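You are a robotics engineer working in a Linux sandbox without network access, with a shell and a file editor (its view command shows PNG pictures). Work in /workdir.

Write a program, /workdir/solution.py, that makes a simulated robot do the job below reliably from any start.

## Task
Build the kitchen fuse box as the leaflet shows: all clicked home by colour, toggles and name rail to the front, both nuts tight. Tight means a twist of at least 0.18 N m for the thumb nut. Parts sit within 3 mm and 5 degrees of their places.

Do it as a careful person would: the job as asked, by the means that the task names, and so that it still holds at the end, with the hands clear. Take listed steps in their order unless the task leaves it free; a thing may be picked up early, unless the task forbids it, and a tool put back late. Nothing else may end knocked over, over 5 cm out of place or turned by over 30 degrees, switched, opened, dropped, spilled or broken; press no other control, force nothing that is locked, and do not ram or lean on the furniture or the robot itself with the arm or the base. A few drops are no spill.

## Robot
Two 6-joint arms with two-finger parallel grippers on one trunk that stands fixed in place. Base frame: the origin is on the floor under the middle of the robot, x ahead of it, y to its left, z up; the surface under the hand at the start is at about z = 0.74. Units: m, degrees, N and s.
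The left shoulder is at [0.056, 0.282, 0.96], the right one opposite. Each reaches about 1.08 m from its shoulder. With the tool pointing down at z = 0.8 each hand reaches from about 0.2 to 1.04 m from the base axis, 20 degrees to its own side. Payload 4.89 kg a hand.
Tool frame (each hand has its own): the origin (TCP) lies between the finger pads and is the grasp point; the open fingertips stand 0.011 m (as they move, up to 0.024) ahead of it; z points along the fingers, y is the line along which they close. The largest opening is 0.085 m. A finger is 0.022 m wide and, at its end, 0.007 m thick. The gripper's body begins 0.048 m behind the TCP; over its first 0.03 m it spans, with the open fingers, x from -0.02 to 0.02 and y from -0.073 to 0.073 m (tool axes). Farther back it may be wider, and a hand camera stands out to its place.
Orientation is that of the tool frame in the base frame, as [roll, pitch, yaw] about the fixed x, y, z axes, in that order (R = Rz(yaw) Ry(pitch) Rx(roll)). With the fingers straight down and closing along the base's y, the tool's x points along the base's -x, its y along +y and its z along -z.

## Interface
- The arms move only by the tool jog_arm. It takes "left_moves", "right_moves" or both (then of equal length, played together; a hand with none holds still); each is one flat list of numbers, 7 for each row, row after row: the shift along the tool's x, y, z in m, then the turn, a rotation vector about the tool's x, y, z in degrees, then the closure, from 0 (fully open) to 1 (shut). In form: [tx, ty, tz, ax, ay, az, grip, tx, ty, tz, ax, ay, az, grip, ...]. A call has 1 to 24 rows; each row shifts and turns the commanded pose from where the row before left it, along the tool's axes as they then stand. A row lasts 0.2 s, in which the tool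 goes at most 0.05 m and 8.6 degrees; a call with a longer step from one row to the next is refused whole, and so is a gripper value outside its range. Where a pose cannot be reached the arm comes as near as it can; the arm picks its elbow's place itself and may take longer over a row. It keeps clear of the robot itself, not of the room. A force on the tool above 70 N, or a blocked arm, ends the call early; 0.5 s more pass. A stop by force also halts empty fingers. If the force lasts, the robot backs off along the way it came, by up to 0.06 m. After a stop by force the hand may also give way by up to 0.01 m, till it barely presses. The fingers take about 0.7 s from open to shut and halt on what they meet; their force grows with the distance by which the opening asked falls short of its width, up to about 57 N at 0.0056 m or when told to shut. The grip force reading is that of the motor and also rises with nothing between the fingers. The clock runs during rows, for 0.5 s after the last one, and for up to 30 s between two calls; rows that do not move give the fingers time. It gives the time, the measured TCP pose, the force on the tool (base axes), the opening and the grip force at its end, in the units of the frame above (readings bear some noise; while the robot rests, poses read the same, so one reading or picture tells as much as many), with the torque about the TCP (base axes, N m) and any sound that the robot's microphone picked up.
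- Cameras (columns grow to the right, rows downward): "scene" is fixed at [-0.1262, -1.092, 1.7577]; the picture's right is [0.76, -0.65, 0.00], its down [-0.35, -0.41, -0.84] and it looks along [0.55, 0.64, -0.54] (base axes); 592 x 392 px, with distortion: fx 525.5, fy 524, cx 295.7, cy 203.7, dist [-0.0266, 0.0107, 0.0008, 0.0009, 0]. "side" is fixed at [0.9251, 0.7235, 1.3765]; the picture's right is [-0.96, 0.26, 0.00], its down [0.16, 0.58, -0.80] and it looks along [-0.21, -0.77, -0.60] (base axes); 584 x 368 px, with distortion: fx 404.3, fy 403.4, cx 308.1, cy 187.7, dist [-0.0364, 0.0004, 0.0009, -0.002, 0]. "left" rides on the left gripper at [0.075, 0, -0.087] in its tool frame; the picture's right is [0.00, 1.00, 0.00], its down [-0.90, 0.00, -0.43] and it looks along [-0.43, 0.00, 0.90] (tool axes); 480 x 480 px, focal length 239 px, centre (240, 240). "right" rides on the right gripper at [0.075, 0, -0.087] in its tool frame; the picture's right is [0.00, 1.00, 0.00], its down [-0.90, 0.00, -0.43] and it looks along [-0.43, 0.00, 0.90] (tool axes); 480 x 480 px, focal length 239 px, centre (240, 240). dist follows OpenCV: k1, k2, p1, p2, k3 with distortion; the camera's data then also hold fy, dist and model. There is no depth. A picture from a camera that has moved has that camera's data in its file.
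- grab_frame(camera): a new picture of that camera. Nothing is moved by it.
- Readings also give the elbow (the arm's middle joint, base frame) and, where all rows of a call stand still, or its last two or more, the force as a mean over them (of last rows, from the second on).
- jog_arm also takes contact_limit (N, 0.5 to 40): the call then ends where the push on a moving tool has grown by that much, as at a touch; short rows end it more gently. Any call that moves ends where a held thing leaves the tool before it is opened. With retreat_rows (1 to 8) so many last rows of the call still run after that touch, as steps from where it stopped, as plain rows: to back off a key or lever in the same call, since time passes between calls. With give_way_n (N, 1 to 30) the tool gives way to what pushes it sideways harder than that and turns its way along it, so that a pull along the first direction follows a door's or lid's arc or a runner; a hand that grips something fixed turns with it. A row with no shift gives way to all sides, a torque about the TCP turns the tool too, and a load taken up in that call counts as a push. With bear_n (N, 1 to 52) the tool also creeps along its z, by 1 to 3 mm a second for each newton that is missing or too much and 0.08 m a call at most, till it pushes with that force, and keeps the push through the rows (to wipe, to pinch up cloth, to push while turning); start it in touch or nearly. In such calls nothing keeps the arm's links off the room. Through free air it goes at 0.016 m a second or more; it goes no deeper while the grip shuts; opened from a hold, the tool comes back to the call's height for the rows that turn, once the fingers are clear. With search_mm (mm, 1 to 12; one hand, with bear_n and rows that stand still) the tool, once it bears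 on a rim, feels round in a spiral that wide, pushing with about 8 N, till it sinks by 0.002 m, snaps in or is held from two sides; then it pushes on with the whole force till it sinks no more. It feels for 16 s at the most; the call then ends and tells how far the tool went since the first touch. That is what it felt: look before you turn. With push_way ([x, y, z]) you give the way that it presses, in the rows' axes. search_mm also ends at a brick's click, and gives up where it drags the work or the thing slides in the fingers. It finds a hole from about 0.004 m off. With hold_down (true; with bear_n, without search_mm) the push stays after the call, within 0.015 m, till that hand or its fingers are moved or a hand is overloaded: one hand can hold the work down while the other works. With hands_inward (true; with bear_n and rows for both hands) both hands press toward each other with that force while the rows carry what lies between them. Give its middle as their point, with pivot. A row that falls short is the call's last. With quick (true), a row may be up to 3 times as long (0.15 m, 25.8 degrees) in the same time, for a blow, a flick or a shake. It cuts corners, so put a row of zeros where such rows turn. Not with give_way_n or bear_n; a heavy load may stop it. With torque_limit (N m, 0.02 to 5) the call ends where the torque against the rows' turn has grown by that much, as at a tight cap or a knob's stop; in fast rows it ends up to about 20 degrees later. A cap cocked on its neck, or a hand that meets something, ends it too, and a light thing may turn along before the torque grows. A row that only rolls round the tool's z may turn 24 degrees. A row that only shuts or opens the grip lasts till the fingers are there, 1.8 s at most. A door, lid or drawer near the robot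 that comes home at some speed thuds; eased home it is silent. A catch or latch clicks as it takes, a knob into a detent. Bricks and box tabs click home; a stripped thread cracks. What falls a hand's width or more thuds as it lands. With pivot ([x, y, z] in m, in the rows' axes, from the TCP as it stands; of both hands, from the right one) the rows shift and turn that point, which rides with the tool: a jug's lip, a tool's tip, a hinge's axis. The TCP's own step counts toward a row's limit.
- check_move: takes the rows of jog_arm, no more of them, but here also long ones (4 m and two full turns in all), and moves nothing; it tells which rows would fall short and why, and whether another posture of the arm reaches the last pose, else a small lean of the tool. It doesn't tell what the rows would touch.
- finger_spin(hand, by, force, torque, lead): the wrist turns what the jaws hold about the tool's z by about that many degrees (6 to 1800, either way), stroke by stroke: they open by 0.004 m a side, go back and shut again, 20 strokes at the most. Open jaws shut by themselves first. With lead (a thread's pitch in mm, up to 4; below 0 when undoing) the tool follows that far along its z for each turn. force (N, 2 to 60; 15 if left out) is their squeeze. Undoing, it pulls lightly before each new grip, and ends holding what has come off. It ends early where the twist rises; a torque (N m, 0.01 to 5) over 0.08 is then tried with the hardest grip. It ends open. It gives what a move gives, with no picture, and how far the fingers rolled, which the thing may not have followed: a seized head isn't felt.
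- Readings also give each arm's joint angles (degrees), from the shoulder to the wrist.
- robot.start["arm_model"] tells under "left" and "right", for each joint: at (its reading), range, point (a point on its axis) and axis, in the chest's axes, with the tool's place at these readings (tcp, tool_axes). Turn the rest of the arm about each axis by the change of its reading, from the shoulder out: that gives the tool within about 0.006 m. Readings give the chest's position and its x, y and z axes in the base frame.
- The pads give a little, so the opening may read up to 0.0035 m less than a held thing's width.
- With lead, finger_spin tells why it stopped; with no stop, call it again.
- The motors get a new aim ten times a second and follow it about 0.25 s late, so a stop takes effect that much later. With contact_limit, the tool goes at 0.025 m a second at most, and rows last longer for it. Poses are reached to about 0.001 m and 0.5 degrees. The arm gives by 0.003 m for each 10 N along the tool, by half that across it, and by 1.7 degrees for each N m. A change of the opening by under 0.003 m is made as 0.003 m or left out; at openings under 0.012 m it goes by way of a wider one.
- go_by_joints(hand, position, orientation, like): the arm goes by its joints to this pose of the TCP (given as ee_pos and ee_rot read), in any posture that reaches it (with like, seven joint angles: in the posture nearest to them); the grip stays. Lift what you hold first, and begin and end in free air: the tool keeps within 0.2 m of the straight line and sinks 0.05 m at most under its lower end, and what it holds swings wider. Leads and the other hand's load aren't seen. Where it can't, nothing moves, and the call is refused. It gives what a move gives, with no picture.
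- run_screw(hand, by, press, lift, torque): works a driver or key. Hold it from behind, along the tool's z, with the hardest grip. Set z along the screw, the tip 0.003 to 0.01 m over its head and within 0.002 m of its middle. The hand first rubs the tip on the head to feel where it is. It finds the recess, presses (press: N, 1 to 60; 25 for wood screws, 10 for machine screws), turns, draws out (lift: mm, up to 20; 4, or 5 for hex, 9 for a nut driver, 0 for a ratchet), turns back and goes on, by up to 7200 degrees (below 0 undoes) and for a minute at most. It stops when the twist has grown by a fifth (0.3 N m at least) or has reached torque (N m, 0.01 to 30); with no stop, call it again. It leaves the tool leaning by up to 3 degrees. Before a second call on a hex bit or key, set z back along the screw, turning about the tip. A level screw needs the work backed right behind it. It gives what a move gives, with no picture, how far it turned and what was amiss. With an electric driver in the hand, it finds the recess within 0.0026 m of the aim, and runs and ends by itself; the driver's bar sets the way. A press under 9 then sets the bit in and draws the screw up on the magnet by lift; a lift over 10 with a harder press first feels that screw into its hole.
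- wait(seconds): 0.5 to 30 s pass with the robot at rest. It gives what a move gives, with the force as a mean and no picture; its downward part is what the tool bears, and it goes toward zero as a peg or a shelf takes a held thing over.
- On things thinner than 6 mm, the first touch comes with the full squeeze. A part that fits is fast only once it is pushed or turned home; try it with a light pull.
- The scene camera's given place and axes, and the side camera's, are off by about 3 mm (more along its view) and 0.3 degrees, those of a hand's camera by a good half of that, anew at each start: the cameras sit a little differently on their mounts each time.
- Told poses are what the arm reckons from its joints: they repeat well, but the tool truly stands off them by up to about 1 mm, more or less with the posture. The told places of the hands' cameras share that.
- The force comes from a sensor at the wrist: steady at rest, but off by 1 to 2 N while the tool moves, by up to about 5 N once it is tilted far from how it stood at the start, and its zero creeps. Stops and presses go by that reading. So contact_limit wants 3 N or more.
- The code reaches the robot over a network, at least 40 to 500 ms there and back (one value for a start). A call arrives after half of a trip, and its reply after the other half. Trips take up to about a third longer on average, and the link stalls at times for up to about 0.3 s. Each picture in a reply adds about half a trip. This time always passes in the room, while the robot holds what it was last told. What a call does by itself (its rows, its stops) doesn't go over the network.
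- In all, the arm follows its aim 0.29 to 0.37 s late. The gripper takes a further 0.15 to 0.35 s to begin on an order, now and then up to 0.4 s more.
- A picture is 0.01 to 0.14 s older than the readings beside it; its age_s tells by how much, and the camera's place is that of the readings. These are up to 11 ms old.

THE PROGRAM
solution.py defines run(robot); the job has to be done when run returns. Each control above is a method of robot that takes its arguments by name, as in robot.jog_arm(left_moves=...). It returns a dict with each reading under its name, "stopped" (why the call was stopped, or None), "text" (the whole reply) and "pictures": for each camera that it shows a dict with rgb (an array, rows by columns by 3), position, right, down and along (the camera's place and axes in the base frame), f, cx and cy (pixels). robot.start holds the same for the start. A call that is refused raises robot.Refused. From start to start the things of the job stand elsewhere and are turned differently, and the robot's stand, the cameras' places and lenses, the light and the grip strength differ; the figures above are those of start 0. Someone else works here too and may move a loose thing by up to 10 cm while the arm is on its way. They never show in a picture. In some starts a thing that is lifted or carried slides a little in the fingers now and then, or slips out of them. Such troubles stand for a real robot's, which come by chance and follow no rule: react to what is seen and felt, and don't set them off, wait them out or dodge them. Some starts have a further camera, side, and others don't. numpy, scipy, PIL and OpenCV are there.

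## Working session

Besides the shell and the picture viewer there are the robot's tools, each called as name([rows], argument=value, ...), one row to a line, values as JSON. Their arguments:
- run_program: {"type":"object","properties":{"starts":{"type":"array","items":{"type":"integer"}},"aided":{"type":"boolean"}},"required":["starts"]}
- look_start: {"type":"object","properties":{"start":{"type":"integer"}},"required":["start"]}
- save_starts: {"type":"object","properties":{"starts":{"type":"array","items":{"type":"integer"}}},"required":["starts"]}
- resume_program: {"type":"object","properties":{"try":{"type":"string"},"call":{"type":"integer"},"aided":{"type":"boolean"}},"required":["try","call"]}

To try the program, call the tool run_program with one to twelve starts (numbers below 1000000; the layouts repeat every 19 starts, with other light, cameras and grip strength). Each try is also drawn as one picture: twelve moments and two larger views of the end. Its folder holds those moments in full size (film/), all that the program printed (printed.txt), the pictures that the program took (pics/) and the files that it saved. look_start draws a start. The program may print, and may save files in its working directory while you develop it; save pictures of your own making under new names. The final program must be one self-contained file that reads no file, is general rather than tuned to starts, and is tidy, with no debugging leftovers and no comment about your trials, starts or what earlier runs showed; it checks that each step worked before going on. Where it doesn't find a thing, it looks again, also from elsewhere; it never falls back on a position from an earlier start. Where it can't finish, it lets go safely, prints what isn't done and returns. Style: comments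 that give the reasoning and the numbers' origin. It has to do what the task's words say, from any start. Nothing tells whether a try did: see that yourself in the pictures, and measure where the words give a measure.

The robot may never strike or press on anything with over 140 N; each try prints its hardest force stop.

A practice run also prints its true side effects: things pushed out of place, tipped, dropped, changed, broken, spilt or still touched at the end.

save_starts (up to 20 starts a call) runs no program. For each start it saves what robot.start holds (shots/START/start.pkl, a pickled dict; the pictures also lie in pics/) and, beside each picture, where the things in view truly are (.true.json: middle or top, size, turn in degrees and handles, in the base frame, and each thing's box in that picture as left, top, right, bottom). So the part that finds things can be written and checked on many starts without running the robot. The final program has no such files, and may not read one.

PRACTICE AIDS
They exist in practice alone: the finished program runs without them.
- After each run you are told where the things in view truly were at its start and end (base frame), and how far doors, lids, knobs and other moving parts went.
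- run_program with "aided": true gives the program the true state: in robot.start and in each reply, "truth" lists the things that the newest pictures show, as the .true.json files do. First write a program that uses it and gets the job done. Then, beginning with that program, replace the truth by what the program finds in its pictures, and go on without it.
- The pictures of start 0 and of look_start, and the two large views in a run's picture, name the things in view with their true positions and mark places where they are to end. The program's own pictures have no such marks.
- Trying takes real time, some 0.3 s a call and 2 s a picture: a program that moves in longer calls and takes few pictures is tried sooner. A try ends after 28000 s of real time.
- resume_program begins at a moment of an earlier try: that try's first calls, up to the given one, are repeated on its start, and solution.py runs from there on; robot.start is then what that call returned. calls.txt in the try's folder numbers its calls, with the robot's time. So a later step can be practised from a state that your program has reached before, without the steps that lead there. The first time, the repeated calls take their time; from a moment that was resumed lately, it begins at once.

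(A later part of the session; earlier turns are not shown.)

```bash
cd /workdir && cat src/h_job.py
```

```text
# ---------------------------------------------------------------------------------------------------- the job

PARK = np.array((430, -620, 1090))  # for the right hand: beside the table, out of the other arm's way
# Where to look for parts, in the box's frame: the first three views cover the board, the rest also the table.
LOOKOUTS = [(250, 15), (0, 50), (-250, 25), (-270, -90), (0, -130), (250, -130),
            (200, 130), (-130, 150), (200, -270), (-200, -270)]
SIGHTS = [-Z] + [unit((x, y, -2.4)) for x, y in ((1, 0.9), (1, -0.9), (-1, 0))]  # the ways to look at a fallen part
TIGHT = 0.27  # N m: half as much again as the task asks for
FREE_RUN = 2000  # degrees that a nut surely turns freely: the thread of 1 mm pitch takes it 6 mm down
STROKE = 332  # degrees that the wrist turns from stop to stop, less some room
PUSHES = (14, 26, 37, 47, 56, 58)  # N: the task gives 5 to 45 for a push fit
PATIENCE = 3200  # s: about four minutes for each of the 13 steps


class Job:
    def __init__(self, robot):
        self.robot, self.world = robot, World()
        self.arms = [Arm(robot, side) for side in ("left", "right")]
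        self.arm = self.arms[0]  # the one at work; the other is parked
        self.done = 0  # how many of the steps
        self.touched = None  # the part that the present try has come close to
        self.misjudged = set()  # the kinds of part that a close picture has shown otherwise than expected
        self.doubted = set()  # and those that have had a second look because no hand seemed to get at them

    # ------------------------------------------------------------ getting about and looking

    def travel(self, goal, opening=None):
        arm, world = self.arm, self.world
        arm.travel(goal, world.obstacles(arm.load), opening, world.site, world.skittles(arm.load))

    def fly(self, goal):
        """Takes the empty hand to a pose, all the way above any part that may lie unseen."""
        arm = self.arm
        above = raised(arm.side, arm.tool, arm.points(), MAT + TALLEST + 18)
        if above is not None and apart(above, arm.tool)[0] > 3:
            arm.line(above, step=30)
        arm.travel(goal, self.world.obstacles(unknown=True), OPEN)

    def park(self):
        self.fly(pose(PARK * mirror(self.arm.side), DOWN))

    def use(self, arm):
        if arm is not self.arm:
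            self.park()
            self.arm = arm

    def picture(self, shot=None):
        """A picture of the working hand's camera. Its first clear one with open fingers tells where that sits."""
        arm = self.arm
        shot = shot or self.robot.grab_frame(camera=arm.side)["pictures"][arm.side]
        if arm.mount is CAMERA and arm.opening > OPEN - 1:
            arm.mount = find_mount(shot)
        picture = Picture(shot, arm.mount, arm.opening)
        arm.locate(picture.tool)
        note(self, picture)  #D
        return picture

    def look_at(self, target, distance, way=-Z):
        """A picture of a point from about that far and along about that way; None if no hand can get there."""
        obstacles = self.world.obstacles(unknown=True)
        views = [(*view_of(arm, obstacles, np.array(target, float), distance, way), arm) for arm in self.arms]
        _, tool, arm = min(views, key=lambda view: view[0] + (0 if view[2] is self.arm else 90))
        if tool is None:
            return None
        self.use(arm)
        self.fly(tool)
        return self.picture()

    def find_box(self):
        world = self.world
        targets = [(740, 0), (880, 0), (560, 0), (700, 220), (700, -220)]
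        for x, y in targets if world.site is None else [world.box.frame[:2, 3]] + targets:
            picture = self.look_at((x, y, MAT), 480 if world.site is None else 380)
            if picture is not None:
                world.find_box(picture)
            if world.box.score:
                if world.site is None:
                    world.site = world.box.frame
                return
        raise GiveUp("the box cannot be found")

    def inspect(self, place):
        """Looks at a place from several sides, for parts that have fallen or been knocked over there."""
        distance = 370 if self.world.missing()[COVER] else 270  # the cover would fill a closer picture
        pictures = [self.look_at((*place, MAT + 20), distance, way) for way in SIGHTS]
        pictures = [picture for picture in pictures if picture is not None]
        log('  inspect', apply(inverse(self.world.site), (*place, MAT))[:2], len(pictures))  #D
        if pictures:
            self.world.study(pictures, np.array(place))

    def follow_leads(self):
        for _ in range(4):
            if self.world.leads:
                self.inspect(self.world.leads.pop(0))

    def find_parts(self, kind):
        """Looks from one place after another for all that is missing, and most closely for the kind needed next."""
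        world = self.world
        lookouts = apply(world.site, [(x, y, 0) for x, y in LOOKOUTS])
        if not self.done and not world.parts:
            for target in lookouts[:3]:
                picture = self.look_at(target, 320)
                if picture is not None:
                    world.search(picture, world.parts, usual=True)
        for target in [*lookouts[3:], *lookouts[:3]]:
            self.follow_leads()
            picture = self.look_at(target, 270) if world.missing() else None
            if picture is not None:
                world.review(picture)
                world.search(picture, world.parts)
        for lost in world.missing():
            everywhere = list(lookouts[:, :2]) * (lost is kind and not world.at_hand(kind))
            for place in world.likely_places(lost, world.glimpses)[:2] + everywhere:
                if world.missing()[lost]:
                    self.inspect(place)
                    self.follow_leads()
        world.end_search(kind)

    # ------------------------------------------------------------ moving a part

    def plan(self, kind, place, unrest):
        """The next move for a step: straight to the place if a grasp allows it, else to a better start."""
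        world = self.world

        def cheapest(parts, targets, box=None, skew=(0, 0)):
            moves = [best_move(self.arms, self.arm, part, targets(part), world.obstacles(part), box, unrest, skew)
                     for part in parts]
            return min((move for move in moves if move), key=lambda move: move.cost, default=None)

        def home(part):
            return [(world.box.frame @ place @ twin, 0) for twin in part.kind.twins if twin[2, 2] > 0]

        def all_round(part, stance):
            rotations = [turn(yaw * Z) @ stance[:3, :3] for yaw in range(0, 360, 30)]
            return [frame for rotation in rotations for frame in world.free_places(part, rotation)]

        def set_down(part, count=None):
            """Poses on the bare table, each with the cost of the moves that it leaves to be made."""
            rests, targets = part.kind.rests[part.kind is BUSBAR:][:count], []  # a busbar is upright only in its rest
            middles = [pose(apply(world.site, (0, -225, TABLE)), turn(yaw * Z)) @ rests[0] for yaw in range(0, 360, 30)]
            for rest in rests:
                frames = [frame for frame in all_round(part, rest) if max(apart(frame, part.frame)) > 12]
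                if frames:
                    places = np.array([apply(frame, part.kind.centre) for frame in frames])
                    # The part that is needed stays far from the table's edges; others make room for it.
                    costs = 0.04 * np.linalg.norm(places - part.frame[:3, 3], axis=1)
                    costs += np.abs(apply(inverse(world.site), places)[:, 0]) * (0.04 if part.kind is kind else -0.08)
                    if rest is not rests[0] and part.kind is kind:
                        righting = grasps_of(kind).righting_costs(frames, middles, world.site)
                        costs += np.minimum(righting, 260 - 60 * rest[2, 2])
                    targets += zip(frames, costs)
            return targets

        def toppled(part):
            return [(frame, 100 * rank + 0.04 * apart(frame, part.frame)[0])
                    for rank, tilted in enumerate(kind.topples) for frame in all_round(part, tilted)]

        def choices():
            yield cheapest([part for part in strays if part.kind is not kind], set_down)
            wanted = [part for part in strays if part.kind is kind] or world.at_hand(kind)
            yield cheapest(wanted, home, world.box.frame)
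            yield cheapest(wanted, lambda part: set_down(part, 1))
            yield cheapest(wanted, toppled)
            yield cheapest(wanted, set_down)
            for skew in SKEWS:
                yield cheapest(wanted, set_down, skew=skew)
            if wanted and kind not in self.doubted:
                self.doubted.add(kind)
                for part in wanted:
                    world.lose(part)
                raise Changed("the %s seems to be out of reach" % kind.name)
            # Last of all, a neighbour is taken away that hems the part in or, if it is not to be seen, may lie on it.
            gaps = {other: separation(wanted[0], other) if wanted else 100 * (not other.pictures)
                    for other in world.parts if other not in wanted}
            for other in sorted(gaps, key=gaps.get):
                if gaps[other] < 100 and other.kind is not NUT:
                    yield cheapest([other], set_down)

        # What has fallen on to the box, or into the way that leads there, goes first.
        way_in = [Part(kind, world.box.frame @ shifted(place, offset), 0) for offset in np.linspace(*kind.entry[:2], 3)]
        strays = [part for part in world.parts if any(separation(part, other) < 3 for other in [world.box] + way_in)]
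        move = next((move for move in choices() if move), None)
        if move is None:
            raise GiveUp(("no hand can get at the %s" if world.at_hand(kind) else "the %s cannot be found") % kind.name)
        log(' plan', move.part.kind.name, move.arm.side, 'seat' if move.seats else 'put', move.facts, 'lean %.0f %.0f' % (lean_of(move.part.frame @ move.grasp), lean_of(move.target @ move.grasp)), 'w', move.width, move.opening, move.release, 'tip', apply(move.grasp, reach_of_tips(move.width) * Z))  #D
        return move

    def feel_way(self, goal, what):
        """Goes straight to a pose, slowly and ready to stop at a touch. One stop may be the sensor's noise."""
        for _ in range(2):
            if not self.arm.line(goal, contact_limit=6) or apart(self.arm.tool, goal)[0] < 3:
                return
            log('   touch', apart(self.arm.tool, goal)[0], self.arm.force)  #D
        raise Trouble("something is in the way " + what)

    def pick(self, move):
        """Takes hold of a part after a last look at it. Returns the force that the hand read while still empty."""
        self.use(move.arm)
        arm, world, part, planned = self.arm, self.world, move.part, move.part.frame
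        self.travel(backed(planned @ move.approach, STANDOFF), move.opening)
        picture = self.picture()
        world.review(picture, part)
        if world.leads or part.score < SURE:
            world.search(picture, [part])
        distance, angle = apart(planned, part.frame)
        if part in world.parts and (distance > 6 or angle > 7):
            if part.kind in self.misjudged:  # single pictures may go on disagreeing, so it gets a look from all sides
                world.lose(part)
            self.misjudged.add(part.kind)
        goal = part.frame @ move.approach
        in_reach = reachable(arm.side, np.array([goal, backed(goal, STANDOFF - 15)]), 0).all()
        if world.leads or part not in world.parts or distance > 6 or angle > 7 or not in_reach:
            raise Changed("things round the %s are not as they were seen" % part.kind.name)
        self.touched = part
        if distance > 1.5 or angle > 2:
            arm.line(backed(goal, STANDOFF - 15))
        self.feel_way(goal, "of the fingers")
        unloaded = arm.force
        # 8 mm short of the width gives the full grip. If wide fingers missed and shut, their tips would come forward.
        arm.set_opening(move.width - 8 if move.width > 20 else 0)
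        log('   shut', arm.opening, arm.force)  #D
        if not move.width - 3.8 < arm.opening < move.width + 2.5:
            raise Trouble("the fingers have missed the %s" % part.kind.name)
        arm.closure = 1
        # Shutting has centred the part between the pads and set it square to them.
        hold = inverse(arm.tool) @ part.frame
        hold = turned(hold, np.degrees(np.cross(hold[:3, :3] @ move.grasp[:3, 1], Y)), 15 * Z)
        arm.load, arm.width, part.pictures = part, move.width, []
        arm.hold = shifted(hold, -apply(hold, move.grasp[:3, 3])[1] * Y)
        return unloaded

    def is_fast(self, unloaded):
        """Tries the load with a short pull, as a long one could lift the box. 4 mm make 7 N; a part weighs under 3."""
        arm = self.arm
        arm.shift(4 * Z)
        arm.rest()
        pull = (unloaded - arm.force)[2]
        log('   pull', pull)  #D
        arm.shift(-4 * Z)
        return pull > 4

    def lift(self):
        """Raises the load off its ground. The first stop may be its weight."""
        arm, lifted = self.arm, shifted(self.arm.tool, HOVER * Z)
        if arm.line(lifted, contact_limit=9) and arm.line(lifted, contact_limit=9):
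            name, arm.load = arm.load.kind.name, None
            raise Trouble("the %s cannot be lifted" % name)

    def check_hold(self, picture):
        """Corrects the load's pose in the fingers. Returns whether it has slid."""
        arm, part = self.arm, self.arm.load
        score, _, frame = fit_held(picture, part.kind, part.frame, self.world.scene(part))
        distance, angle = apart(part.frame, frame)
        if score < 0.2:
            raise Trouble("the %s does not sit in the fingers as it did" % part.kind.name)
        arm.hold, part.frame = inverse(arm.tool) @ frame, frame
        return distance > 2.5 or angle > 4

    def let_go(self, opening):
        self.arm.load = None
        self.arm.set_opening(opening)
        self.arm.line(backed(self.arm.tool, RETREAT), step=16)

    def lower(self, goal):
        """Lowers the load toward a pose till it stands. An early touch, as after a slide, has to come twice."""
        arm = self.arm
        for _ in range(4):
            height = arm.tool[2, 3]
            touched = arm.line(shifted(goal, -7 * Z), contact_limit=4)
            if not (touched and goal[2, 3] + 3 < arm.tool[2, 3] < height - 1.5):
                return

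    def put(self, target, opening):
        """Sets the load down on the table."""
        arm, part = self.arm, self.arm.load
        self.travel(shifted(target, HOVER * Z) @ inverse(arm.hold))
        self.lower(target @ inverse(arm.hold))
        log('   put', (part.frame - target)[:3, 3], arm.force)  #D
        self.let_go(opening)
        part.frame, part.score = pose((*part.frame[:2, 3], target[2, 3]), target[:3, :3]), max(part.score, SURE)
        if not lies_flat(part.kind, target):
            self.world.lose(part)

    def press(self, forces, unloaded):
        """Pushes straight down, harder step by step till a click is heard, and takes the push off again.

        The arm gives by 0.53 mm a newton along the tool; across it, 0.2 mm a newton keep side forces small.
        """
        arm, start, ordered = self.arm, self.arm.tool, np.zeros(3)
        for force in forces:
            if arm.clicked():
                break
            lack, along = force * Z - (arm.force - unloaded), arm.tool[:3, 2]
            step = -0.2 * lack - 0.33 * along * (along @ lack)
            if arm.shift(step):
                raise Trouble("the push was stopped")
            ordered += step
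            log('   press', force, arm.force - unloaded, (arm.tool - start)[:3, 3], arm.heard)  #D
        arm.shift((arm.tool - start)[:3, 3] - ordered, step=9)

    def seat(self, move, place):
        """Brings the load into its place, with a look at both of them before each stretch of the way."""
        arm, world, part, kind = self.arm, self.world, move.part, move.part.kind
        spots = [place @ twin for twin in kind.twins]
        spot = min(spots, key=lambda spot: apart(world.box.frame @ spot, move.target)[1])

        def tool_at(offset):
            return world.box.frame @ shifted(spot, offset) @ inverse(arm.hold)

        def gap():
            return (inverse(world.box.frame) @ part.frame)[2, 3] - spot[2, 3]

        def aim(offset):
            picture = self.picture()
            world.follow_box(picture)
            if self.check_hold(picture):
                joints = joints_for(arm.side, tool_at(0))
                room = room_at(world.obstacles(part), *posture(arm.side, joints), hand_points(round(arm.opening)))
                if not in_range(joints, 0.5) or room < 0.5:
                    raise Changed("the %s has slid too far in the fingers" % kind.name)
            for _ in range(2):
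                if np.linalg.norm((tool_at(offset) - arm.tool)[:3, 3] * (1, 1, 0.2)) > 0.45:
                    self.feel_way(tool_at(offset), "of the " + kind.name)

        def draw_back():
            if arm.line(tool_at(hover), contact_limit=12):
                arm.load = None
                raise Trouble("the %s is jammed" % kind.name)

        hover = kind.entry[-1]
        self.travel(tool_at(kind.entry[0]))
        aim(kind.entry[0])
        for offset in kind.entry[1:]:
            self.feel_way(tool_at(offset), "of the " + kind.name)
        for nudge in ((0, 0, 0), (0, 0, 0), (1, 1, 0), (-1, -1, 0)):
            aim(hover + nudge)
            arm.rest()
            unloaded, arm.heard = arm.force, ""
            arm.line(tool_at(np.add(nudge, -4 * Z)), contact_limit=4)
            log('   contact', (inverse(world.box.frame) @ part.frame - spot)[:3, 3], arm.force - unloaded)  #D
            if kind is NUT:  # a light push leads it on to the stud, where a search would drag the box round
                self.press((5, 8, 8), unloaded)
                log('   led', (inverse(world.box.frame) @ part.frame - spot)[:3, 3])  #D
            if gap() > kind.caught:
                arm.rest(bear_n=9, search_mm=3, push_way=(-arm.tool[2, :3]).tolist())
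                log('   searched', (inverse(world.box.frame) @ part.frame - spot)[:3, 3])  #D
            if gap() < kind.caught or arm.clicked():
                break
            draw_back()
        else:
            raise Trouble("the %s does not go into its place" % kind.name)
        self.press({COVER: (6, 12), NUT: (8,)}.get(kind, PUSHES), unloaded)  # cover and nuts have no catch
        log('   gap', gap())  #D
        if kind is NUT and gap() < 2.5:
            # Its faces look alike, but wrong way up it slips over the thread, which would else stop it 6 mm up.
            draw_back()
            arm.hold, move.target, self.touched = arm.hold @ NUT.twins[1], move.target @ NUT.twins[1], None
            raise Changed("the nut has to be turned over")
        if kind is NUT:
            return self.screw_down(part, place, FREE_RUN)
        if not (gap() < 2.5 if kind is COVER else arm.clicked()):
            draw_back()  # the push may have shifted it in the fingers, so it needs a fresh grasp
            raise Trouble("the %s does not go home" % kind.name)
        self.let_go(move.release)
        if kind is not COVER:
            return world.build_in(part, place)
        score, _, part.frame = fitted([self.picture()], COVER, part.frame, world.scene(part), (2, 2, 2, 1, 1, 1), 5)
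        if score < 0.3 or not world.build_in_cover(part, place):
            raise Trouble("the cover does not sit right")

    def confirm(self, move, place, unloaded):
        """Gives a part that is fast in its place the full push, in case it is only wedged there."""
        self.arm.heard = ""
        self.press(PUSHES, unloaded)
        self.let_go(move.release)
        self.world.build_in(move.part, place)

    def stroke(self):
        """Takes a new grip on the nut with the wrist wound back, and turns it as far as the wrist goes.

        The fingers rise by the thread's advance in between, so that they stay at one height. Returns the angle.
        """
        arm = self.arm
        sense = -1 if arm.side == "left" else 1  # how the last joint counts a turn about the tool's z

        def wrist():
            return sense * joints_for(arm.side, arm.tool)[5]

        back, loose = -STROKE / 2 - wrist(), 1 - 35 / OPEN
        count = int(abs(back) / 23.9) + 1
        arm.closure = 1
        arm.send([[0, 0, 0, 0, 0, 0, loose], [0, 0, -0.92, 0, 0, 0, loose],
                  *[[0, 0, 0, 0, 0, back / count, loose]] * count,
                  [0, 0, 0, 0, 0, 0, loose], [0, 0, 0, 0, 0, 0, 1], [0, 0, 0.92, 0, 0, 0, 1]])
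        log('   regrip', arm.opening, arm.force, arm.torque, wrist())  #D
        if not 23 < arm.opening < 30:
            raise Trouble("the nut is not on its stud")
        before = wrist()
        arm.send([[0, 0, 0, 0, 0, STROKE / 14, 1]] * 14, torque_limit=0.09)
        log('   stroke', wrist() - before, arm.force, arm.torque, arm.heard)  #D
        return wrist() - before

    def centre_on(self, nut, seat):
        """Brings the open fingers round a nut on its stud, exactly: off its axis they would drag the loose box round.

        The fingertips stay 7.5 mm over the cover, which is above the breakers' noses and leaves them half of the
        nut's height at the end.
        """
        arm = self.arm
        arm.set_opening(35)
        start = pose((*nut.frame[:2, 3], max(nut.frame[2, 3], seat)))
        score, _, nut.frame = fitted([self.picture()], NUT, start, self.world.scene(nut), (2, 2, 1, 0.1, 0.1, 0.01), 10)
        log('   centre', score, arm.tool[:3, :3].T @ (nut.frame - start)[:3, 3], nut.frame[2, 3] - seat)  #D
        if score < 0.2:
            raise Trouble("the nut is not on its stud")
        upright = turn(np.degrees(np.cross(arm.tool[:3, 2], -Z))) @ arm.tool[:3, :3]
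        self.feel_way(pose((*nut.frame[:2, 3], seat + 7.5 + reach_of_tips(27)), upright), "of the fingers")

    def screw_down(self, nut, place, free):
        """Runs a nut down its stud and tightens it.

        Long strokes make the degrees that are known to be free. The robot's own finger_spin, which is slower but
        feels the twist, makes the rest, and also takes over for a while where a stroke meets resistance.
        """
        arm, world = self.arm, self.world
        arm.load = None
        for _ in range(7):
            self.centre_on(nut, (world.box.frame @ place)[2, 3])
            angles = []
            while sum(angles) + STROKE < free and min(angles, default=STROKE) > STROKE - 30:
                angles.append(self.stroke())
            reply = self.robot.finger_spin(hand=arm.side, by=540, force=30, torque=TIGHT, lead=1)
            arm.read(reply)
            if "torque asked for" in reply["text"]:
                self.let_go(37)
                return world.build_in(nut, place)
            free -= sum(angles) + 540
            nut.frame = shifted(nut.frame, -(sum(angles) + 540) / 360 * Z)
        raise Trouble("the nut does not get tight")

    # ------------------------------------------------------------ the steps

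    def set_aside(self, rotation):
        """Puts the load down on the bare table, turned as it was meant to be."""
        arm, part = self.arm, self.arm.load
        targets = self.world.free_places(part, rotation)
        target = next((target for target in targets if reachable(arm.side, target @ inverse(arm.hold), 0.5)), None)
        if target is None:
            raise GiveUp("there is no place to put the %s down" % part.kind.name)
        self.put(target, arm.width + 8)

    def recover(self, move):
        """Leaves the hand empty and clear of things after a trouble. What it has touched is looked for anew."""
        arm, world = self.arm, self.world
        for _ in range(3):
            with contextlib.suppress(Trouble):
                if arm.load is not None:
                    self.set_aside(move.target[:3, :3])
                elif arm.opening > 3 and self.touched is not None:
                    self.let_go(min(arm.opening + 8, move.opening))
                break
        if arm.load is not None:
            raise GiveUp("the %s cannot be put down" % arm.load.kind.name)
        if self.touched in world.parts:
            world.lose(self.touched)

    def fit_in(self, kind, place):
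        """One of the leaflet's steps. The unrest grows with each plan that fails and each trouble that comes back."""
        world, unrest, troubles = self.world, 0, set()
        for attempt in range(20):
            move = self.touched = None
            try:
                if self.arm.time > PATIENCE:
                    raise GiveUp("too much has gone wrong")
                if not world.box.score:
                    self.find_box()
                if world.leads or not world.at_hand(kind):
                    self.find_parts(kind)
                # The cover has no catch: if it has slipped into its place, it is home.
                if kind is COVER and any(world.build_in_cover(part, place) for part in world.at_hand(kind)):
                    return
                move = self.plan(kind, place, unrest)
                unloaded = self.pick(move)
                # Fast at its place already, it has been screwed on or has clicked home unheard in an earlier try.
                there = np.less(apart(move.part.frame, move.target), (10, 360) if kind is NUT else (3, 4)).all()
                if move.seats and there and kind is not COVER and self.is_fast(unloaded):
                    return self.screw_down(move.part, place, 0) if kind is NUT else self.confirm(move, place, unloaded)
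                self.lift()
                log('   weight', move.part.kind.name, self.arm.force - unloaded)  #D
                if move.seats:
                    return self.seat(move, place)
                self.put(move.target, move.release)
                unrest += 6 * (attempt > 1)
            except GiveUp:
                raise
            except Exception as trouble:  # a refused call or a fit that breaks down is met like any other trouble
                print("Trying again:", trouble)
                if not isinstance(trouble, Trouble): log('ERROR', __import__('traceback').format_exc())  #D
                log('TROUBLE', trouble)  #D
                unrest += 0 if isinstance(trouble, Changed) and str(trouble) not in troubles else 6
                troubles.add(str(trouble))
                self.recover(move)
        raise GiveUp("the %s could not be fitted" % kind.name)

    def build(self):
        for self.arm in self.arms:
            self.picture(self.robot.start["pictures"][self.arm.side])
            if self.arm is self.arms[0]:
                self.park()
        for kind, place in STEPS:
            log('STEP', kind.name)  #D
            self.fit_in(kind, pose(place))
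            self.done += 1

    def withdraw(self):
        """Gets the hand clear; what it still holds is first lowered till it stands on something."""
        arm = self.arm
        if arm.load is not None:
            height = apply(arm.load.frame, arm.load.kind.bulk.corners)[:, 2].min() - (MAT + TABLE)
            with contextlib.suppress(Trouble):
                self.lower(shifted(arm.tool, -height * Z))
            self.let_go(min(OPEN, arm.width + 8))
        self.park()


def run(robot):
    job = Job(robot)
    try:
        job.build()
        print("The fuse box is built.")
    except Exception as reason:
        log('GIVEUP', __import__('traceback').format_exc())  #D
        print("Not done: %s. Still to fit: %s." % (reason, ", ".join(kind.name for kind, _ in STEPS[job.done:])))
        job.withdraw()
```

```bash
cd /workdir && grep -n "TROUBLE" runs/024_start348/log.txt | cut -c1-160; awk '/STEP.*busbar/{f=1} /STEP.*cover/{f=0} f' runs/024_start348/log.txt | grep -Ev "press|carry" | sed -E 's/ +/ /g' | cut -c1-190 | head -80
```

```text
38:  75.5 c30 TROUBLE the neutral bar has left the fingers
100: 209.2 c101 TROUBLE things round the earth leakage switch are not as they were seen
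112: 240.3 c112 TROUBLE things round the earth leakage switch are not as they were seen
134: 306.8 c137 TROUBLE the earth leakage switch has left the fingers
275: 609.3 c302 TROUBLE the busbar has left the fingers
290: 665.3 c318 TROUBLE the right hand was stopped on its way: stopped in row 18 (right hand): the held thing left the tool; the commanded pose is now the measu
321: 778.2 c354 TROUBLE the fingers have missed the busbar
 592.3 c294 STEP busbar
 592.3 c294 plan busbar right seat (0, 0) cost 23 tests 6/450 room 6.0 6.0 zone 0 lean 0 0 w 7.0 23 17 tip [ 0. -9.5 15. ]
 596.6 c296 pic 63 right
 596.6 c296 review busbar 0.82 0.94 [-1.63 -0.56 -0.01] [ 0.03 0.01 -0.05]
 601.5 c299 shut 7.2 [0.17 0.07 0.39]
 603.0 c300 weight busbar [ 0.2 0.2 -1.4]
 609.3 c302 STOP stopped in row 1 (right hand): the held thing left the tool; the commanded pose is now the measured one
 609.3 c302 TROUBLE the busbar has left the fingers
 613.5 c305 pic 64 right
 615.6 c307 pic 65 right
 617.7 c309 pic 66 right
 620.0 c311 pic 67 right
 620.0 c311 inspect [ -39.99 -118.9 ] 4
 620.0 c311 box 0.71 0.90 [-0.44 -0.46 0.64] [0. 0.06 0.06]
 620.0 c311 found busbar 0.72 [ -42.64 -179.8 -4.07] up [-0. -0.43 -0.9 ]
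 620.0 c311 plan busbar right put (0, 0) cost 194 tests 15/5094 room 2.5 6.0 zone 3 lean 26 63 w 1.8 11 12 tip [0. 9. 4.5]
 654.2 c313 pic 68 right
 654.2 c313 review busbar 0.86 0.85 [-0.91 1.67 0.15] [-0.05 -0.01 0.07]
 659.2 c316 shut 1.6 [0.42 0.79 0.55]
 660.8 c317 weight busbar [ 0.3 -0.2 -2. ]
 665.3 c318 STOP stopped in row 18 (right hand): the held thing left the tool; the commanded pose is now the measured one
 665.3 c318 TROUBLE the right hand was stopped on its way: stopped in row 18 (right hand): the held thing left the tool; the commanded pose is now the measured one
 670.4 c320 put [-0.12 0.08 -7.19] [-0.7 1.1 0.1]
 677.6 c325 pic 69 right
 679.6 c327 pic 70 right
 681.7 c329 pic 71 right
 684.3 c331 pic 72 right
 684.3 c331 inspect [ -0.08 -226.42] 4
 684.3 c331 box 0.73 0.62 [-0.52 -0.09 0.85] [-0.03 0.03 0.26]
 684.3 c331 found busbar 0.65 [ -54.03 -189.99 2.22] up [-0.1 -0.33 -0.94]
 684.3 c331 plan busbar right put (0, 0) cost 188 tests 41/7789 room 6.0 6.0 zone 3 lean 20 63 w 1.8 18 12 tip [0. 9. 4.5]
 711.6 c333 pic 73 right
 711.6 c333 review busbar 0.84 0.90 [-0.11 0.41 -0.21] [-1.18 -0.04 0.16]
 718.6 c335 shut 1.6 [0.82 1.5 0.21]
 720.2 c336 weight busbar [ 0.1 -0.1 -0.8]
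 730.5 c339 put [0.19 0.2 0.07] [1.1 1.9 0.5]
 736.6 c344 pic 74 right
 738.1 c346 pic 75 right
 739.8 c348 pic 76 right
 741.4 c350 pic 77 right
 741.4 c350 inspect [ -0.2 -226.11] 4
 741.4 c350 box 0.64 0.11 [-1.48 -1.96 -0.5 ] [0.03 0. 0.12]
 741.4 c350 review thumb nut 0.76 1.00 [-2.54 1.75 0.02] [ 0.01 -0.03 -0. ]
 741.4 c350 found busbar 0.56 [ -17.98 -227.08 2.02] up [0. 1. 0.]
 741.4 c350 found busbar 0.56 [ -17.98 -227.08 2.02] up [0. 1. 0.]
 741.4 c350 found busbar 0.56 [ -17.98 -227.08 2.02] up [0. 1. 0.]
 741.4 c350 plan busbar right put (0, 0) cost 55 tests 11/52557 room 6.0 2.6 zone 4 lean 0 37 w 11.8 28 17 tip [-0. 3.5 5.9]
 773.6 c352 pic 78 right
 773.6 c352 review busbar 0.72 1.00 [ 0.1 -0.7 0.23] [ 0. -0.01 0.15]
 778.2 c354 shut 0.0 [0.15 0.54 0.26]
 778.2 c354 TROUBLE the fingers have missed the busbar
 781.2 c357 pic 79 right
 782.6 c359 pic 80 right
 784.3 c361 pic 81 right
 785.9 c363 pic 82 right
 785.9 c363 inspect [ -16.79 -226.91] 4
 785.9 c363 box 0.74 0.11 [-1.54 -2.29 -0.58] [0.04 0.01 0.21]
 785.9 c363 review thumb nut 0.75 1.00 [-2.84 1.63 0.01] [ 0.01 -0.02 -0. ]
 785.9 c363 found busbar 0.56 [ -62. -257.66 2.18] up [ 0. 1. -0.]
 785.9 c363 found busbar 0.56 [ -61.99 -257.67 2.15] up [ 0. 1. -0.]
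 785.9 c363 found busbar 0.56 [ -61.99 -257.67 2.15] up [ 0. 1. -0.]
 785.9 c363 plan busbar right put (0, 0) cost 65 tests 2/50493 room 6.0 1.4 zone 4 lean 0 37 w 11.8 28 17 tip [-0. 2. 5.9]
 817.5 c365 pic 83 right
 817.5 c365 review busbar 0.70 1.00 [ 0.19 -0.64 0.12] [-0.03 0.01 0.17]
 822.3 c367 shut 12.0 [0.02 0.4 0.5 ]
 823.9 c368 weight busbar [ 0.4 0.2 -0.9]
 833.9 c371 put [-0.23 0.26 -0.05] [-0.5 0.8 0.3]
 840.0 c376 pic 84 right
 842.0 c378 pic 85 right
 844.0 c380 pic 86 right
 846.5 c382 pic 87 right
 846.5 c382 inspect [ -0.26 -225.23] 4
 846.5 c382 box 0.74 0.61 [-0.5 -0.16 0.88] [-0.04 0.04 0.22]
 846.5 c382 found busbar 0.76 [ 9.78 -219.51 -3.99] up [0. 0.35 0.94]
 846.5 c382 plan busbar right seat (0, 0) cost 60 tests 4/356 room 2.2 6.0 zone 0 lean 21 0 w 7.0 16 17 tip [ 0. -9.5 15. ]
 873.2 c384 pic 88 right
 873.2 c384 review busbar 0.89 0.89 [-0.91 0.18 0.11] [-0.04 0.04 -0.03]
 877.8 c386 shut 6.8 [0.76 0.8 0.67]
 879.3 c387 weight busbar [ 0.1 -0.3 -1.3]
 884.4 c389 pic 89 right
```

```bash
cd /workdir && cat src/d_motion.py
```

```text
# ---------------------------------------------------------------------------------------------------- moving

ROW_LENGTH, ROW_TURN = 47.0, 8.3  # a little under what a row allows


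class Trouble(Exception):
    """Something went otherwise than planned; it calls for a new look and another try."""


class Changed(Trouble):
    """Things are not as they were seen; the plan itself was not at fault."""


class GiveUp(Exception):
    """The job cannot be finished."""


def between(a, b, step):
    """The poses for rows of at most that length on the straight way from a to b, b included."""
    vector = turn_of(b[:3, :3] @ a[:3, :3].T)
    count = int(max(apart(a, b)[0] / step, np.linalg.norm(vector) / ROW_TURN)) + 1
    shares = np.arange(1, count + 1) / count
    return [pose(a[:3, 3] + s * (b[:3, 3] - a[:3, 3]), turn(s * vector) @ a[:3, :3]) for s in shares]


def by_joints(side, start, goal, length, angle):
    """Postures on the way on which all joints turn evenly, at most that far apart; goal included, start not."""
    first, last = joints_for(side, start), joints_for(side, goal)
    distance, turning = apart(start, goal)
    count = int(max(distance / length, turning / angle, np.abs(last - first).max() / angle / 1.5)) + 1
    while True:
        postures = [posture(side, first + (last - first) * s) for s in np.arange(count + 1) / count]
        steps = np.array([apart(a[0], b[0]) for a, b in zip(postures, postures[1:])]).max(0) / (length, angle)
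        if steps.max() <= 1:
            return postures[1:]
        count = int(count * steps.max()) + 1


def raised(side, tool, points, level):
    """The tool lifted till all its points are above a level, and drawn in if the arm is too short up there."""
    tool = shifted(tool, max(0, level - apply(tool, points)[:, 2].min()) * Z)
    for _ in range(12):
        if in_range(joints_for(side, tool), 0.5):
            return tool
        tool = shifted(tool, 15 * unit((SHOULDER * mirror(side) - tool[:3, 3]) * (1, 1, 0)))
    return None


def room_at(obstacles, tool, balls, points, enough=25.0):
    """The free room round the hand's points and the arm's links; the links, being less well known, need 5 more."""
    return min(obstacles.clearance(apply(tool, points), enough=enough),
               obstacles.clearance(balls[:, :3], balls[:, 3] + 5, enough))


def route(side, start, goal, points, obstacles):
    """The lowest direct way from one pose to another that keeps clear of things, as a pose for each row.

    Fast rows cut corners, so 16 mm of room are asked for, except close to an end that has less itself.
    """
    ends = [(end, room_at(obstacles, *posture(side, joints_for(side, end)), points)) for end in (start, goal)]
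    best, best_lack = None, np.inf
    for height in (-100, 70, 125, 190, 290):
        stops = [start] + [raised(side, end, points, MAT + height) for end in (start, goal)] + [goal]
        if any(stop is None for stop in stops):
            continue
        legs, lack = [(a, b) for a, b in zip(stops, stops[1:]) if max(apart(a, b)) > 0.01], 0
        for tool, balls in itertools.chain.from_iterable(by_joints(side, a, b, 22, 8) for a, b in legs):
            wanted = min(16, *(room - 1 + 0.12 * apart(end, tool)[0] for end, room in ends))
            lack = max(lack, wanted - room_at(obstacles, tool, balls, points))
            if lack >= best_lack:
                break
        if lack < best_lack:
            best, best_lack = legs, lack
        if lack <= 0:
            break
    if best_lack > 8:
        raise Trouble("there is no free way for the %s hand" % side)
    path = []
    for a, b in best:  # a still row at each corner lets the arm catch up
        path += [tool for tool, _ in by_joints(side, a, b, ROW_LENGTH, ROW_TURN)] + [b]
    return path or [goal]


class Chart:
    """The table from above, for carrying a part the way on which a fall would do least harm: low over bare ground,
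    away from the edges, and from standing breakers, which topple one another. Places are those of the part's centre,
    on a grid of 10 mm in the box's frame.
    """

    SIDES, BELOW = 13, 20  # the room that is kept; a part may slide down by 10 mm unnoticed
    RIM = 50  # the heights are charted every 5 mm, and this many steps farther out for the hand
    LOW, SIZE = np.array([-410, -390]), np.array([83, 62])

    def __init__(self, side, site, obstacles, skittles, points, centre):
        self.side, self.site, self.points, self.centre = side, site, points - centre, centre
        fine = self.LOW + 5 * (np.indices(2 * (self.SIZE + self.RIM)).transpose(1, 2, 0) - self.RIM)
        self.tops = obstacles.tops(fine @ site[:2, :2].T + site[:2, 3], self.SIDES) + self.BELOW - self.SIDES
        self.cells = self.LOW + 10 * np.indices(self.SIZE).transpose(1, 2, 0)
        x, y = self.cells.transpose(2, 0, 1)
        edge = np.minimum(410 - np.abs(x), np.minimum(y + 390, 240 - y))
        skittle = np.min([np.hypot(x - a, y - b) for a, b in [(1e4, 0), *skittles]], 0)
        self.danger = np.maximum(0, 6 - edge / 15) + np.clip(8 - skittle / 15, 0, 3)

    def tools(self, places, heights, rotation):
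        tools = np.tile(pose(-rotation @ self.centre, rotation), (*np.shape(heights), 1, 1))
        tools[..., :2, 3] += places @ self.site[:2, :2].T + self.site[:2, 3]
        tools[..., 2, 3] += heights
        return tools

    def layer(self, rotations):
        """For the hand in all of some orientations: the least height at each cell, and the risk of being there."""
        points = np.vstack([self.points @ (self.site[:3, :3].T @ rotation).T for rotation in rotations])
        points = points[np.argsort(points[:, 2])]
        steps = np.round(points[:, :2] / 5).clip(-self.RIM, self.RIM).astype(int) + self.RIM
        steps, lowest = np.unique(steps, axis=0, return_index=True)
        heights = np.full(self.SIZE, MAT + TABLE + self.BELOW - points[0, 2])
        for (i, j), z in zip(steps, points[lowest, 2]):
            np.maximum(heights, self.tops[i:i + 2 * self.SIZE[0]:2, j:j + 2 * self.SIZE[1]:2] - z, out=heights)
        risks = 1 + np.maximum(0, heights + points[0, 2] - MAT - self.BELOW) / 15 + self.danger
        for rotation in rotations:
            risks[~reachable(self.side, self.tools(self.cells, heights, rotation), 0.6)] = 1e4
        return heights, risks

    def along(self, grid, places):
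        return grid[tuple(np.round((places - self.LOW) / 10).clip(0, self.SIZE - 1).astype(int).T)]

    def spread(self, tool):
        """All ways from a pose in its own orientation: the sum of the risk to each cell, and the way to a cell."""
        heights, risks = self.layer([tool[:3, :3]])
        first, index = apply(inverse(self.site) @ tool, self.centre)[:2], np.arange(risks.size).reshape(risks.shape)
        pairs = [(index[1:], index[:-1], 10), (index[:, 1:], index[:, :-1], 10),
                 (index[1:, 1:], index[:-1, :-1], 14), (index[1:, :-1], index[:-1, 1:], 14)]
        a, b, length = np.hstack([(a.ravel(), b.ravel(), np.full(a.size, length)) for a, b, length in pairs])
        graph = sparse.csr_matrix((length * (risks.flat[a] + risks.flat[b]) / 2, (a, b)), shape=(risks.size,) * 2)
        sums, parents = dijkstra(graph, False, self.along(index, first), True)

        def straight(a, b):
            return self.along(risks, np.linspace(a, b, 150)).mean() * np.linalg.norm(b - a)

        def way_to(cell, last_height):
            chain = [cell]
            while parents[chain[0]] >= 0:
                chain.insert(0, parents[chain[0]])
            places, corners = np.vstack([first, self.cells.reshape(-1, 2)[chain]]), [0]
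            spent = np.r_[0, sums[chain]]
            while corners[-1] < len(chain):  # the longest straight stretch that is about as safe
                i = corners[-1]
                corners.append(next(j for j in range(len(chain), i, -1) if j == i + 1
                                    or straight(places[i], places[j]) < 1.02 * (spent[j] - spent[i]) + 8))
            legs = [np.linspace(a, b, int(np.linalg.norm(b - a) / 27) + 2)
                    for a, b in zip(places[corners], places[corners[1:]])]
            rows = np.vstack(legs)  # each corner comes twice, which makes a still row
            needs = np.array([self.along(heights, np.linspace(a, b, 6)).max() for a, b in zip(rows, rows[1:])])
            needs = np.maximum(np.r_[apply(tool, self.centre)[2], needs], np.r_[needs, last_height])
            covered = np.r_[0, np.cumsum(np.linalg.norm(np.diff(rows, axis=0), axis=1))]
            return list(self.tools(rows, (needs - 1.3 * np.abs(covered - covered[:, None])).max(1), tool[:3, :3]))

        return sums, way_to

    def way(self, start, goal):
        """The poses from one pose to another, with the turn between them made where it is safest."""
        rotations = [start[:3, :3]] + [tool[:3, :3] for tool, _ in by_joints(self.side, start, goal, 1e4, ROW_TURN - 1)]
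        heights, risks = self.layer(rotations)
        (before, way_there), (after, way_back) = self.spread(start), self.spread(goal)
        cell = (before + after + 27 * len(rotations) * risks.ravel()).argmin()
        there, back = way_there(cell, heights.flat[cell]), way_back(cell, heights.flat[cell])
        ends = [apply(way[-1], self.centre)[2] for way in (there, back)]
        turning = [self.tools(self.cells.reshape(-1, 2)[cell], z, rotation)
                   for z, rotation in zip(np.linspace(*ends, len(rotations)), rotations)]
        stops = [start] + there + turning + back[::-1] + [goal, goal]
        return [tool for a, b in zip(stops, stops[1:]) for tool in between(a, b, ROW_LENGTH)]


class Arm:
    """One arm and its latest readings. Moves start from the measured pose, so that errors do not add up."""

    def __init__(self, robot, side):
        self.robot, self.side = robot, side
        self.closure = 0.0  # as last ordered
        self.mount = CAMERA  # the camera's true place in the tool's frame
        self.load, self.hold, self.width = None, None, 0  # the part it holds, that one's pose in the tool, its width
        self.heard = ""
        self.read(robot.start)

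    def read(self, reply):
        rotation = Rotation.from_euler("xyz", reply[self.side + "_ee_rot"], degrees=True).as_matrix()
        self.locate(pose(np.multiply(reply[self.side + "_ee_pos"], 1000), rotation))
        self.force = np.array(reply.get(self.side + "_mean force", reply[self.side + "_contact_force"]), float)
        self.torque = np.array(reply[self.side + "_moment"], float)  #D
        self.opening, self.time = 1000 * reply[self.side + "_opening"], reply["t"]
        self.heard += "".join(line for line in reply["text"].splitlines() if line.startswith("heard"))

    def locate(self, tool):
        self.tool = tool
        if self.load is not None:
            self.load.frame = tool @ self.hold

    def clicked(self):
        return "snap" in self.heard or "click" in self.heard

    def points(self):
        """Points all over the hand and its load, in the tool's frame."""
        points = hand_points(round(self.opening))
        return points if self.load is None else np.vstack([points, apply(self.hold, self.load.kind.bulk.edge_points)])

    def send(self, rows, **options):
        """Plays rows of shift, turn and closure. Returns why they ended early, or None."""
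        rows = np.array(rows, float) / (1000, 1000, 1000, 1, 1, 1, 1)
        for i in range(0, len(rows), 24):
            reply = self.robot.jog_arm(**{self.side + "_moves": rows[i:i + 24].ravel().tolist()}, **options)
            self.read(reply)
            if self.load is not None and self.opening < self.width - 4:
                name, self.load = self.load.kind.name, None
                raise Changed("the %s has left the fingers" % name)
            if "out of reach" in reply["text"]:
                log('   REACH', [l for l in reply["text"].splitlines() if "reach" in l], joints_for(self.side, self.tool))  #D
                raise Trouble("the %s hand has fallen short" % self.side)
            if "blocked" in (reply["stopped"] or ""):
                raise Trouble("the %s arm has met something" % self.side)
            if reply["stopped"]:
                return reply["stopped"]
        return None

    def follow(self, path, **options):
        """Goes through poses that lie a row apart at most."""
        steps = [inverse(a) @ b for a, b in zip([self.tool] + path, path)]
        return self.send([[*step[:3, 3], *turn_of(step), self.closure] for step in steps], **options)

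    def line(self, goal, step=ROW_LENGTH, **options):
        return self.follow(between(self.tool, goal, step), **options)

    def shift(self, by, step=6, **options):
        """Moves the commanded pose, which under load runs ahead of the measured one."""
        count = int(np.linalg.norm(by) / step) + 1
        return self.send([[*(self.tool[:3, :3].T @ by / count), 0, 0, 0, self.closure]] * count, **options)

    def rest(self, **options):
        """Stands still for two rows, which gives the force as a mean."""
        return self.send([[0, 0, 0, 0, 0, 0, self.closure]] * 2, **options)

    def set_opening(self, opening):
        self.closure = float(np.clip(1 - opening / OPEN, 0, 1))
        self.send([[0, 0, 0, 0, 0, 0, self.closure]])

    def travel(self, goal, obstacles, opening=None, site=None, skittles=()):
        """Goes to a pose through free air; empty fingers take up their new opening on the way."""
        points, path = self.points(), None
        if self.load is not None:
            chart = Chart(self.side, site, obstacles, skittles, points, apply(self.hold, self.load.kind.centre))
            path = chart.way(self.tool, goal)
            links = (posture(self.side, joints)[1] for joints in joints_for(self.side, np.array(path)))
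            if (not reachable(self.side, np.array(path), 0.2).all()
                    or any(obstacles.clearance(balls[:, :3], balls[:, 3]) < 6 for balls in links)):
                path = None
            log('   carry', path and (len(path), round(max(apply(t @ self.hold, self.load.kind.bulk.corners)[:, 2].min() for t in path) - MAT)))  #D
        elif opening is not None:
            points, self.closure = np.vstack([points, hand_points(round(opening))]), 1 - opening / OPEN
        stopped = self.follow(path or route(self.side, self.tool, goal, points, obstacles))
        if stopped:
            raise Trouble("the %s hand was stopped on its way: %s" % (self.side, stopped))


def leaning(leans, headings, rolls):
    """Tool orientations: fingers down, rolled, then leant toward each heading."""
    return np.array([turn(lean * (turn(heading * Z) @ X)) @ turn(roll * Z) @ DOWN
                     for lean in leans for heading in (headings if lean else [0]) for roll in rolls])


VIEWS = leaning((0, 12, 24, 36, 48), range(0, 360, 45), range(0, 360, 30))


def effort(arm, joints):
    """How much the arm has to move to get to these joint angles, in degrees of the slowest joint."""
    return np.abs(joints - joints_for(arm.side, arm.tool)).max(-1)


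def view_of(arm, obstacles, target, distance, way=-Z):
    """A pose, with its cost, in which the camera sees a point clear of the fingers and about along a way.

    What the hand leaves free of the picture is wider than high, so its width should lie along the board.
    """
    tools = np.tile(np.eye(4), (len(VIEWS), 1, 1))
    tools[:, :3, :3] = VIEWS
    sights = VIEWS @ turn(-9 * Y) @ Z  # toward the middle of what the hand leaves free
    tools[:, :3, 3] = target - distance * sights - VIEWS @ CAMERA[:3, 3]
    joints = joints_for(arm.side, tools)
    costs = 6 * np.degrees(np.arccos(np.clip(sights @ way, -1, 1))) + 260 * np.abs(VIEWS[:, 0, 1]) + effort(arm, joints)
    costs[~reachable(arm.side, tools, 2)] = np.inf
    for i in np.argsort(costs)[:60]:
        if costs[i] < np.inf and room_at(obstacles, *posture(arm.side, joints[i]), hand_points(round(OPEN))) > 20:
            return costs[i], tools[i]
    return np.inf, None
```

```bash
cd /workdir && grep -h -A1 "STOP.*left the tool" runs/0{1,2}*/log.txt | grep -v "^--" | grep -v "STOP" | sed -E 's/^ *[0-9.]+ c[0-9]+ +//' | cut -c1-70 | sed -E 's/[-0-9.]+/#/g' | sort | uniq -c | sort -rn | head -20; grep -l "stopped on its way.*left the tool" runs/*/printed.txt; cat dev/wrap.py | head -60
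```

```text
      8 TROUBLE the grey breaker has left the fingers
      8 TROUBLE the earth leakage switch has left the fingers
      7 TROUBLE the neutral bar has left the fingers
      5 TROUBLE the thumb nut has left the fingers
      5 TROUBLE the earth bar has left the fingers
      5 TROUBLE the cover has left the fingers
      4 TROUBLE the yellow breaker has left the fingers
      2 stroke # stopped in row # (left hand): the held thing left the t
      2 pic # right
      2 TROUBLE the red breaker has left the fingers
      2 TROUBLE the busbar has left the fingers
      2 TROUBLE the blue breaker has left the fingers
      1 regrip # [#  #   #] [ # #  #] [# # #]
      1 TROUBLE the right hand was stopped on its way: stopped in row # (righ
      1 TROUBLE again the blue breaker has left the fingers
runs/024_start348/printed.txt


# ---- dev logging
import time as _time, traceback as _tb
np.set_printoptions(precision=2, suppress=True, linewidth=200)
_LIMIT = 2200
_S = dict(t=0, calls=0, truth=None, pics=2, out=None)
def log(*a):
    if a[0] == 'TROUBLE': _S['tr'] = _S.get('tr', 0) + 1
    if _S['out'] is None: _S['out'] = open('log.txt', 'w')
    print('%6.1f c%d' % (_S['t'], _S['calls']), *[round(float(x), 2) if isinstance(x, (float, np.floating)) else x for x in a], file=_S['out'], flush=True)
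_NAMES = {'cover': 'fuse box cover', 'yellow breaker': 'hob breaker', 'blue breaker': 'appliance breaker', 'grey breaker': 'socket breaker', 'red breaker': 'light breaker', 'busbar': 'comb busbar'}
def note(job, picture):
    import pickle
    arm = job.arm; w = job.world
    st = dict(side=arm.side, mount=arm.mount, opening=arm.opening, site=w.site, box=w.box.frame, done=job.done, built=_S.get('built'), leaning=[bool(p.pictures) for p in w.parts], load=arm.load and arm.load.kind.name, hold=arm.hold,
              parts=[(p.kind.name, p.frame) for p in w.parts], truth=_S['truth'], t=_S['t'], pic=_S['pics'], tool=picture.tool)
    with open('notes.pkl', 'ab') as f: pickle.dump(st, f)
    msg = ''
    if arm.load is not None and _S['truth']:
        k = arm.load.kind; mid = apply(arm.load.frame, k.shape.middle)
        c = [t for t in _S['truth'] if t['name'] == _NAMES.get(k.name, k.name)]
        if c:
            t = min(c, key=lambda t: np.linalg.norm(np.array(t['centre']) * 1000 - mid))
            msg = ('true-est', arm.tool[:3, :3].T @ (np.array(t['centre']) * 1000 - mid), 'tilt', t['tilt'])
    log('  pic', _S['pics'], arm.side, *msg)
class _Limit(BaseException): pass
class _Spy:
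    def __init__(s, r): s.r = r; s.start = r.start; s.Refused = r.Refused
    def __getattr__(s, n):
        def f(**k):
            if _S['t'] > _LIMIT or _S.get('tr', 0) > 14: raise _Limit('dev limit')
            r = getattr(s.r, n)(**k); _S['calls'] += 1
            if 't' in r: _S['t'] = r['t']
            if n == 'finger_spin': log('  SPIN', k, r['text'][-420:].replace(chr(10), ' | '))
            if n == 'grab_frame': _S['truth'] = r.get('truth'); _S['pics'] += 1
            if r.get('stopped') and 'changed by as much' not in r['stopped']: log('  STOP', r['stopped'])
            if 'heard' in r.get('text', '') and 'snap' not in r['text']: log('  HEARD', [l for l in r['text'].splitlines() if 'heard' in l])
            return r
        return f
_run = run
def run(robot):
    try: _run(_Spy(robot))
    except _Limit: log('LIMIT'); print('dev limit')
    log('END cpu', _time.process_time())
```

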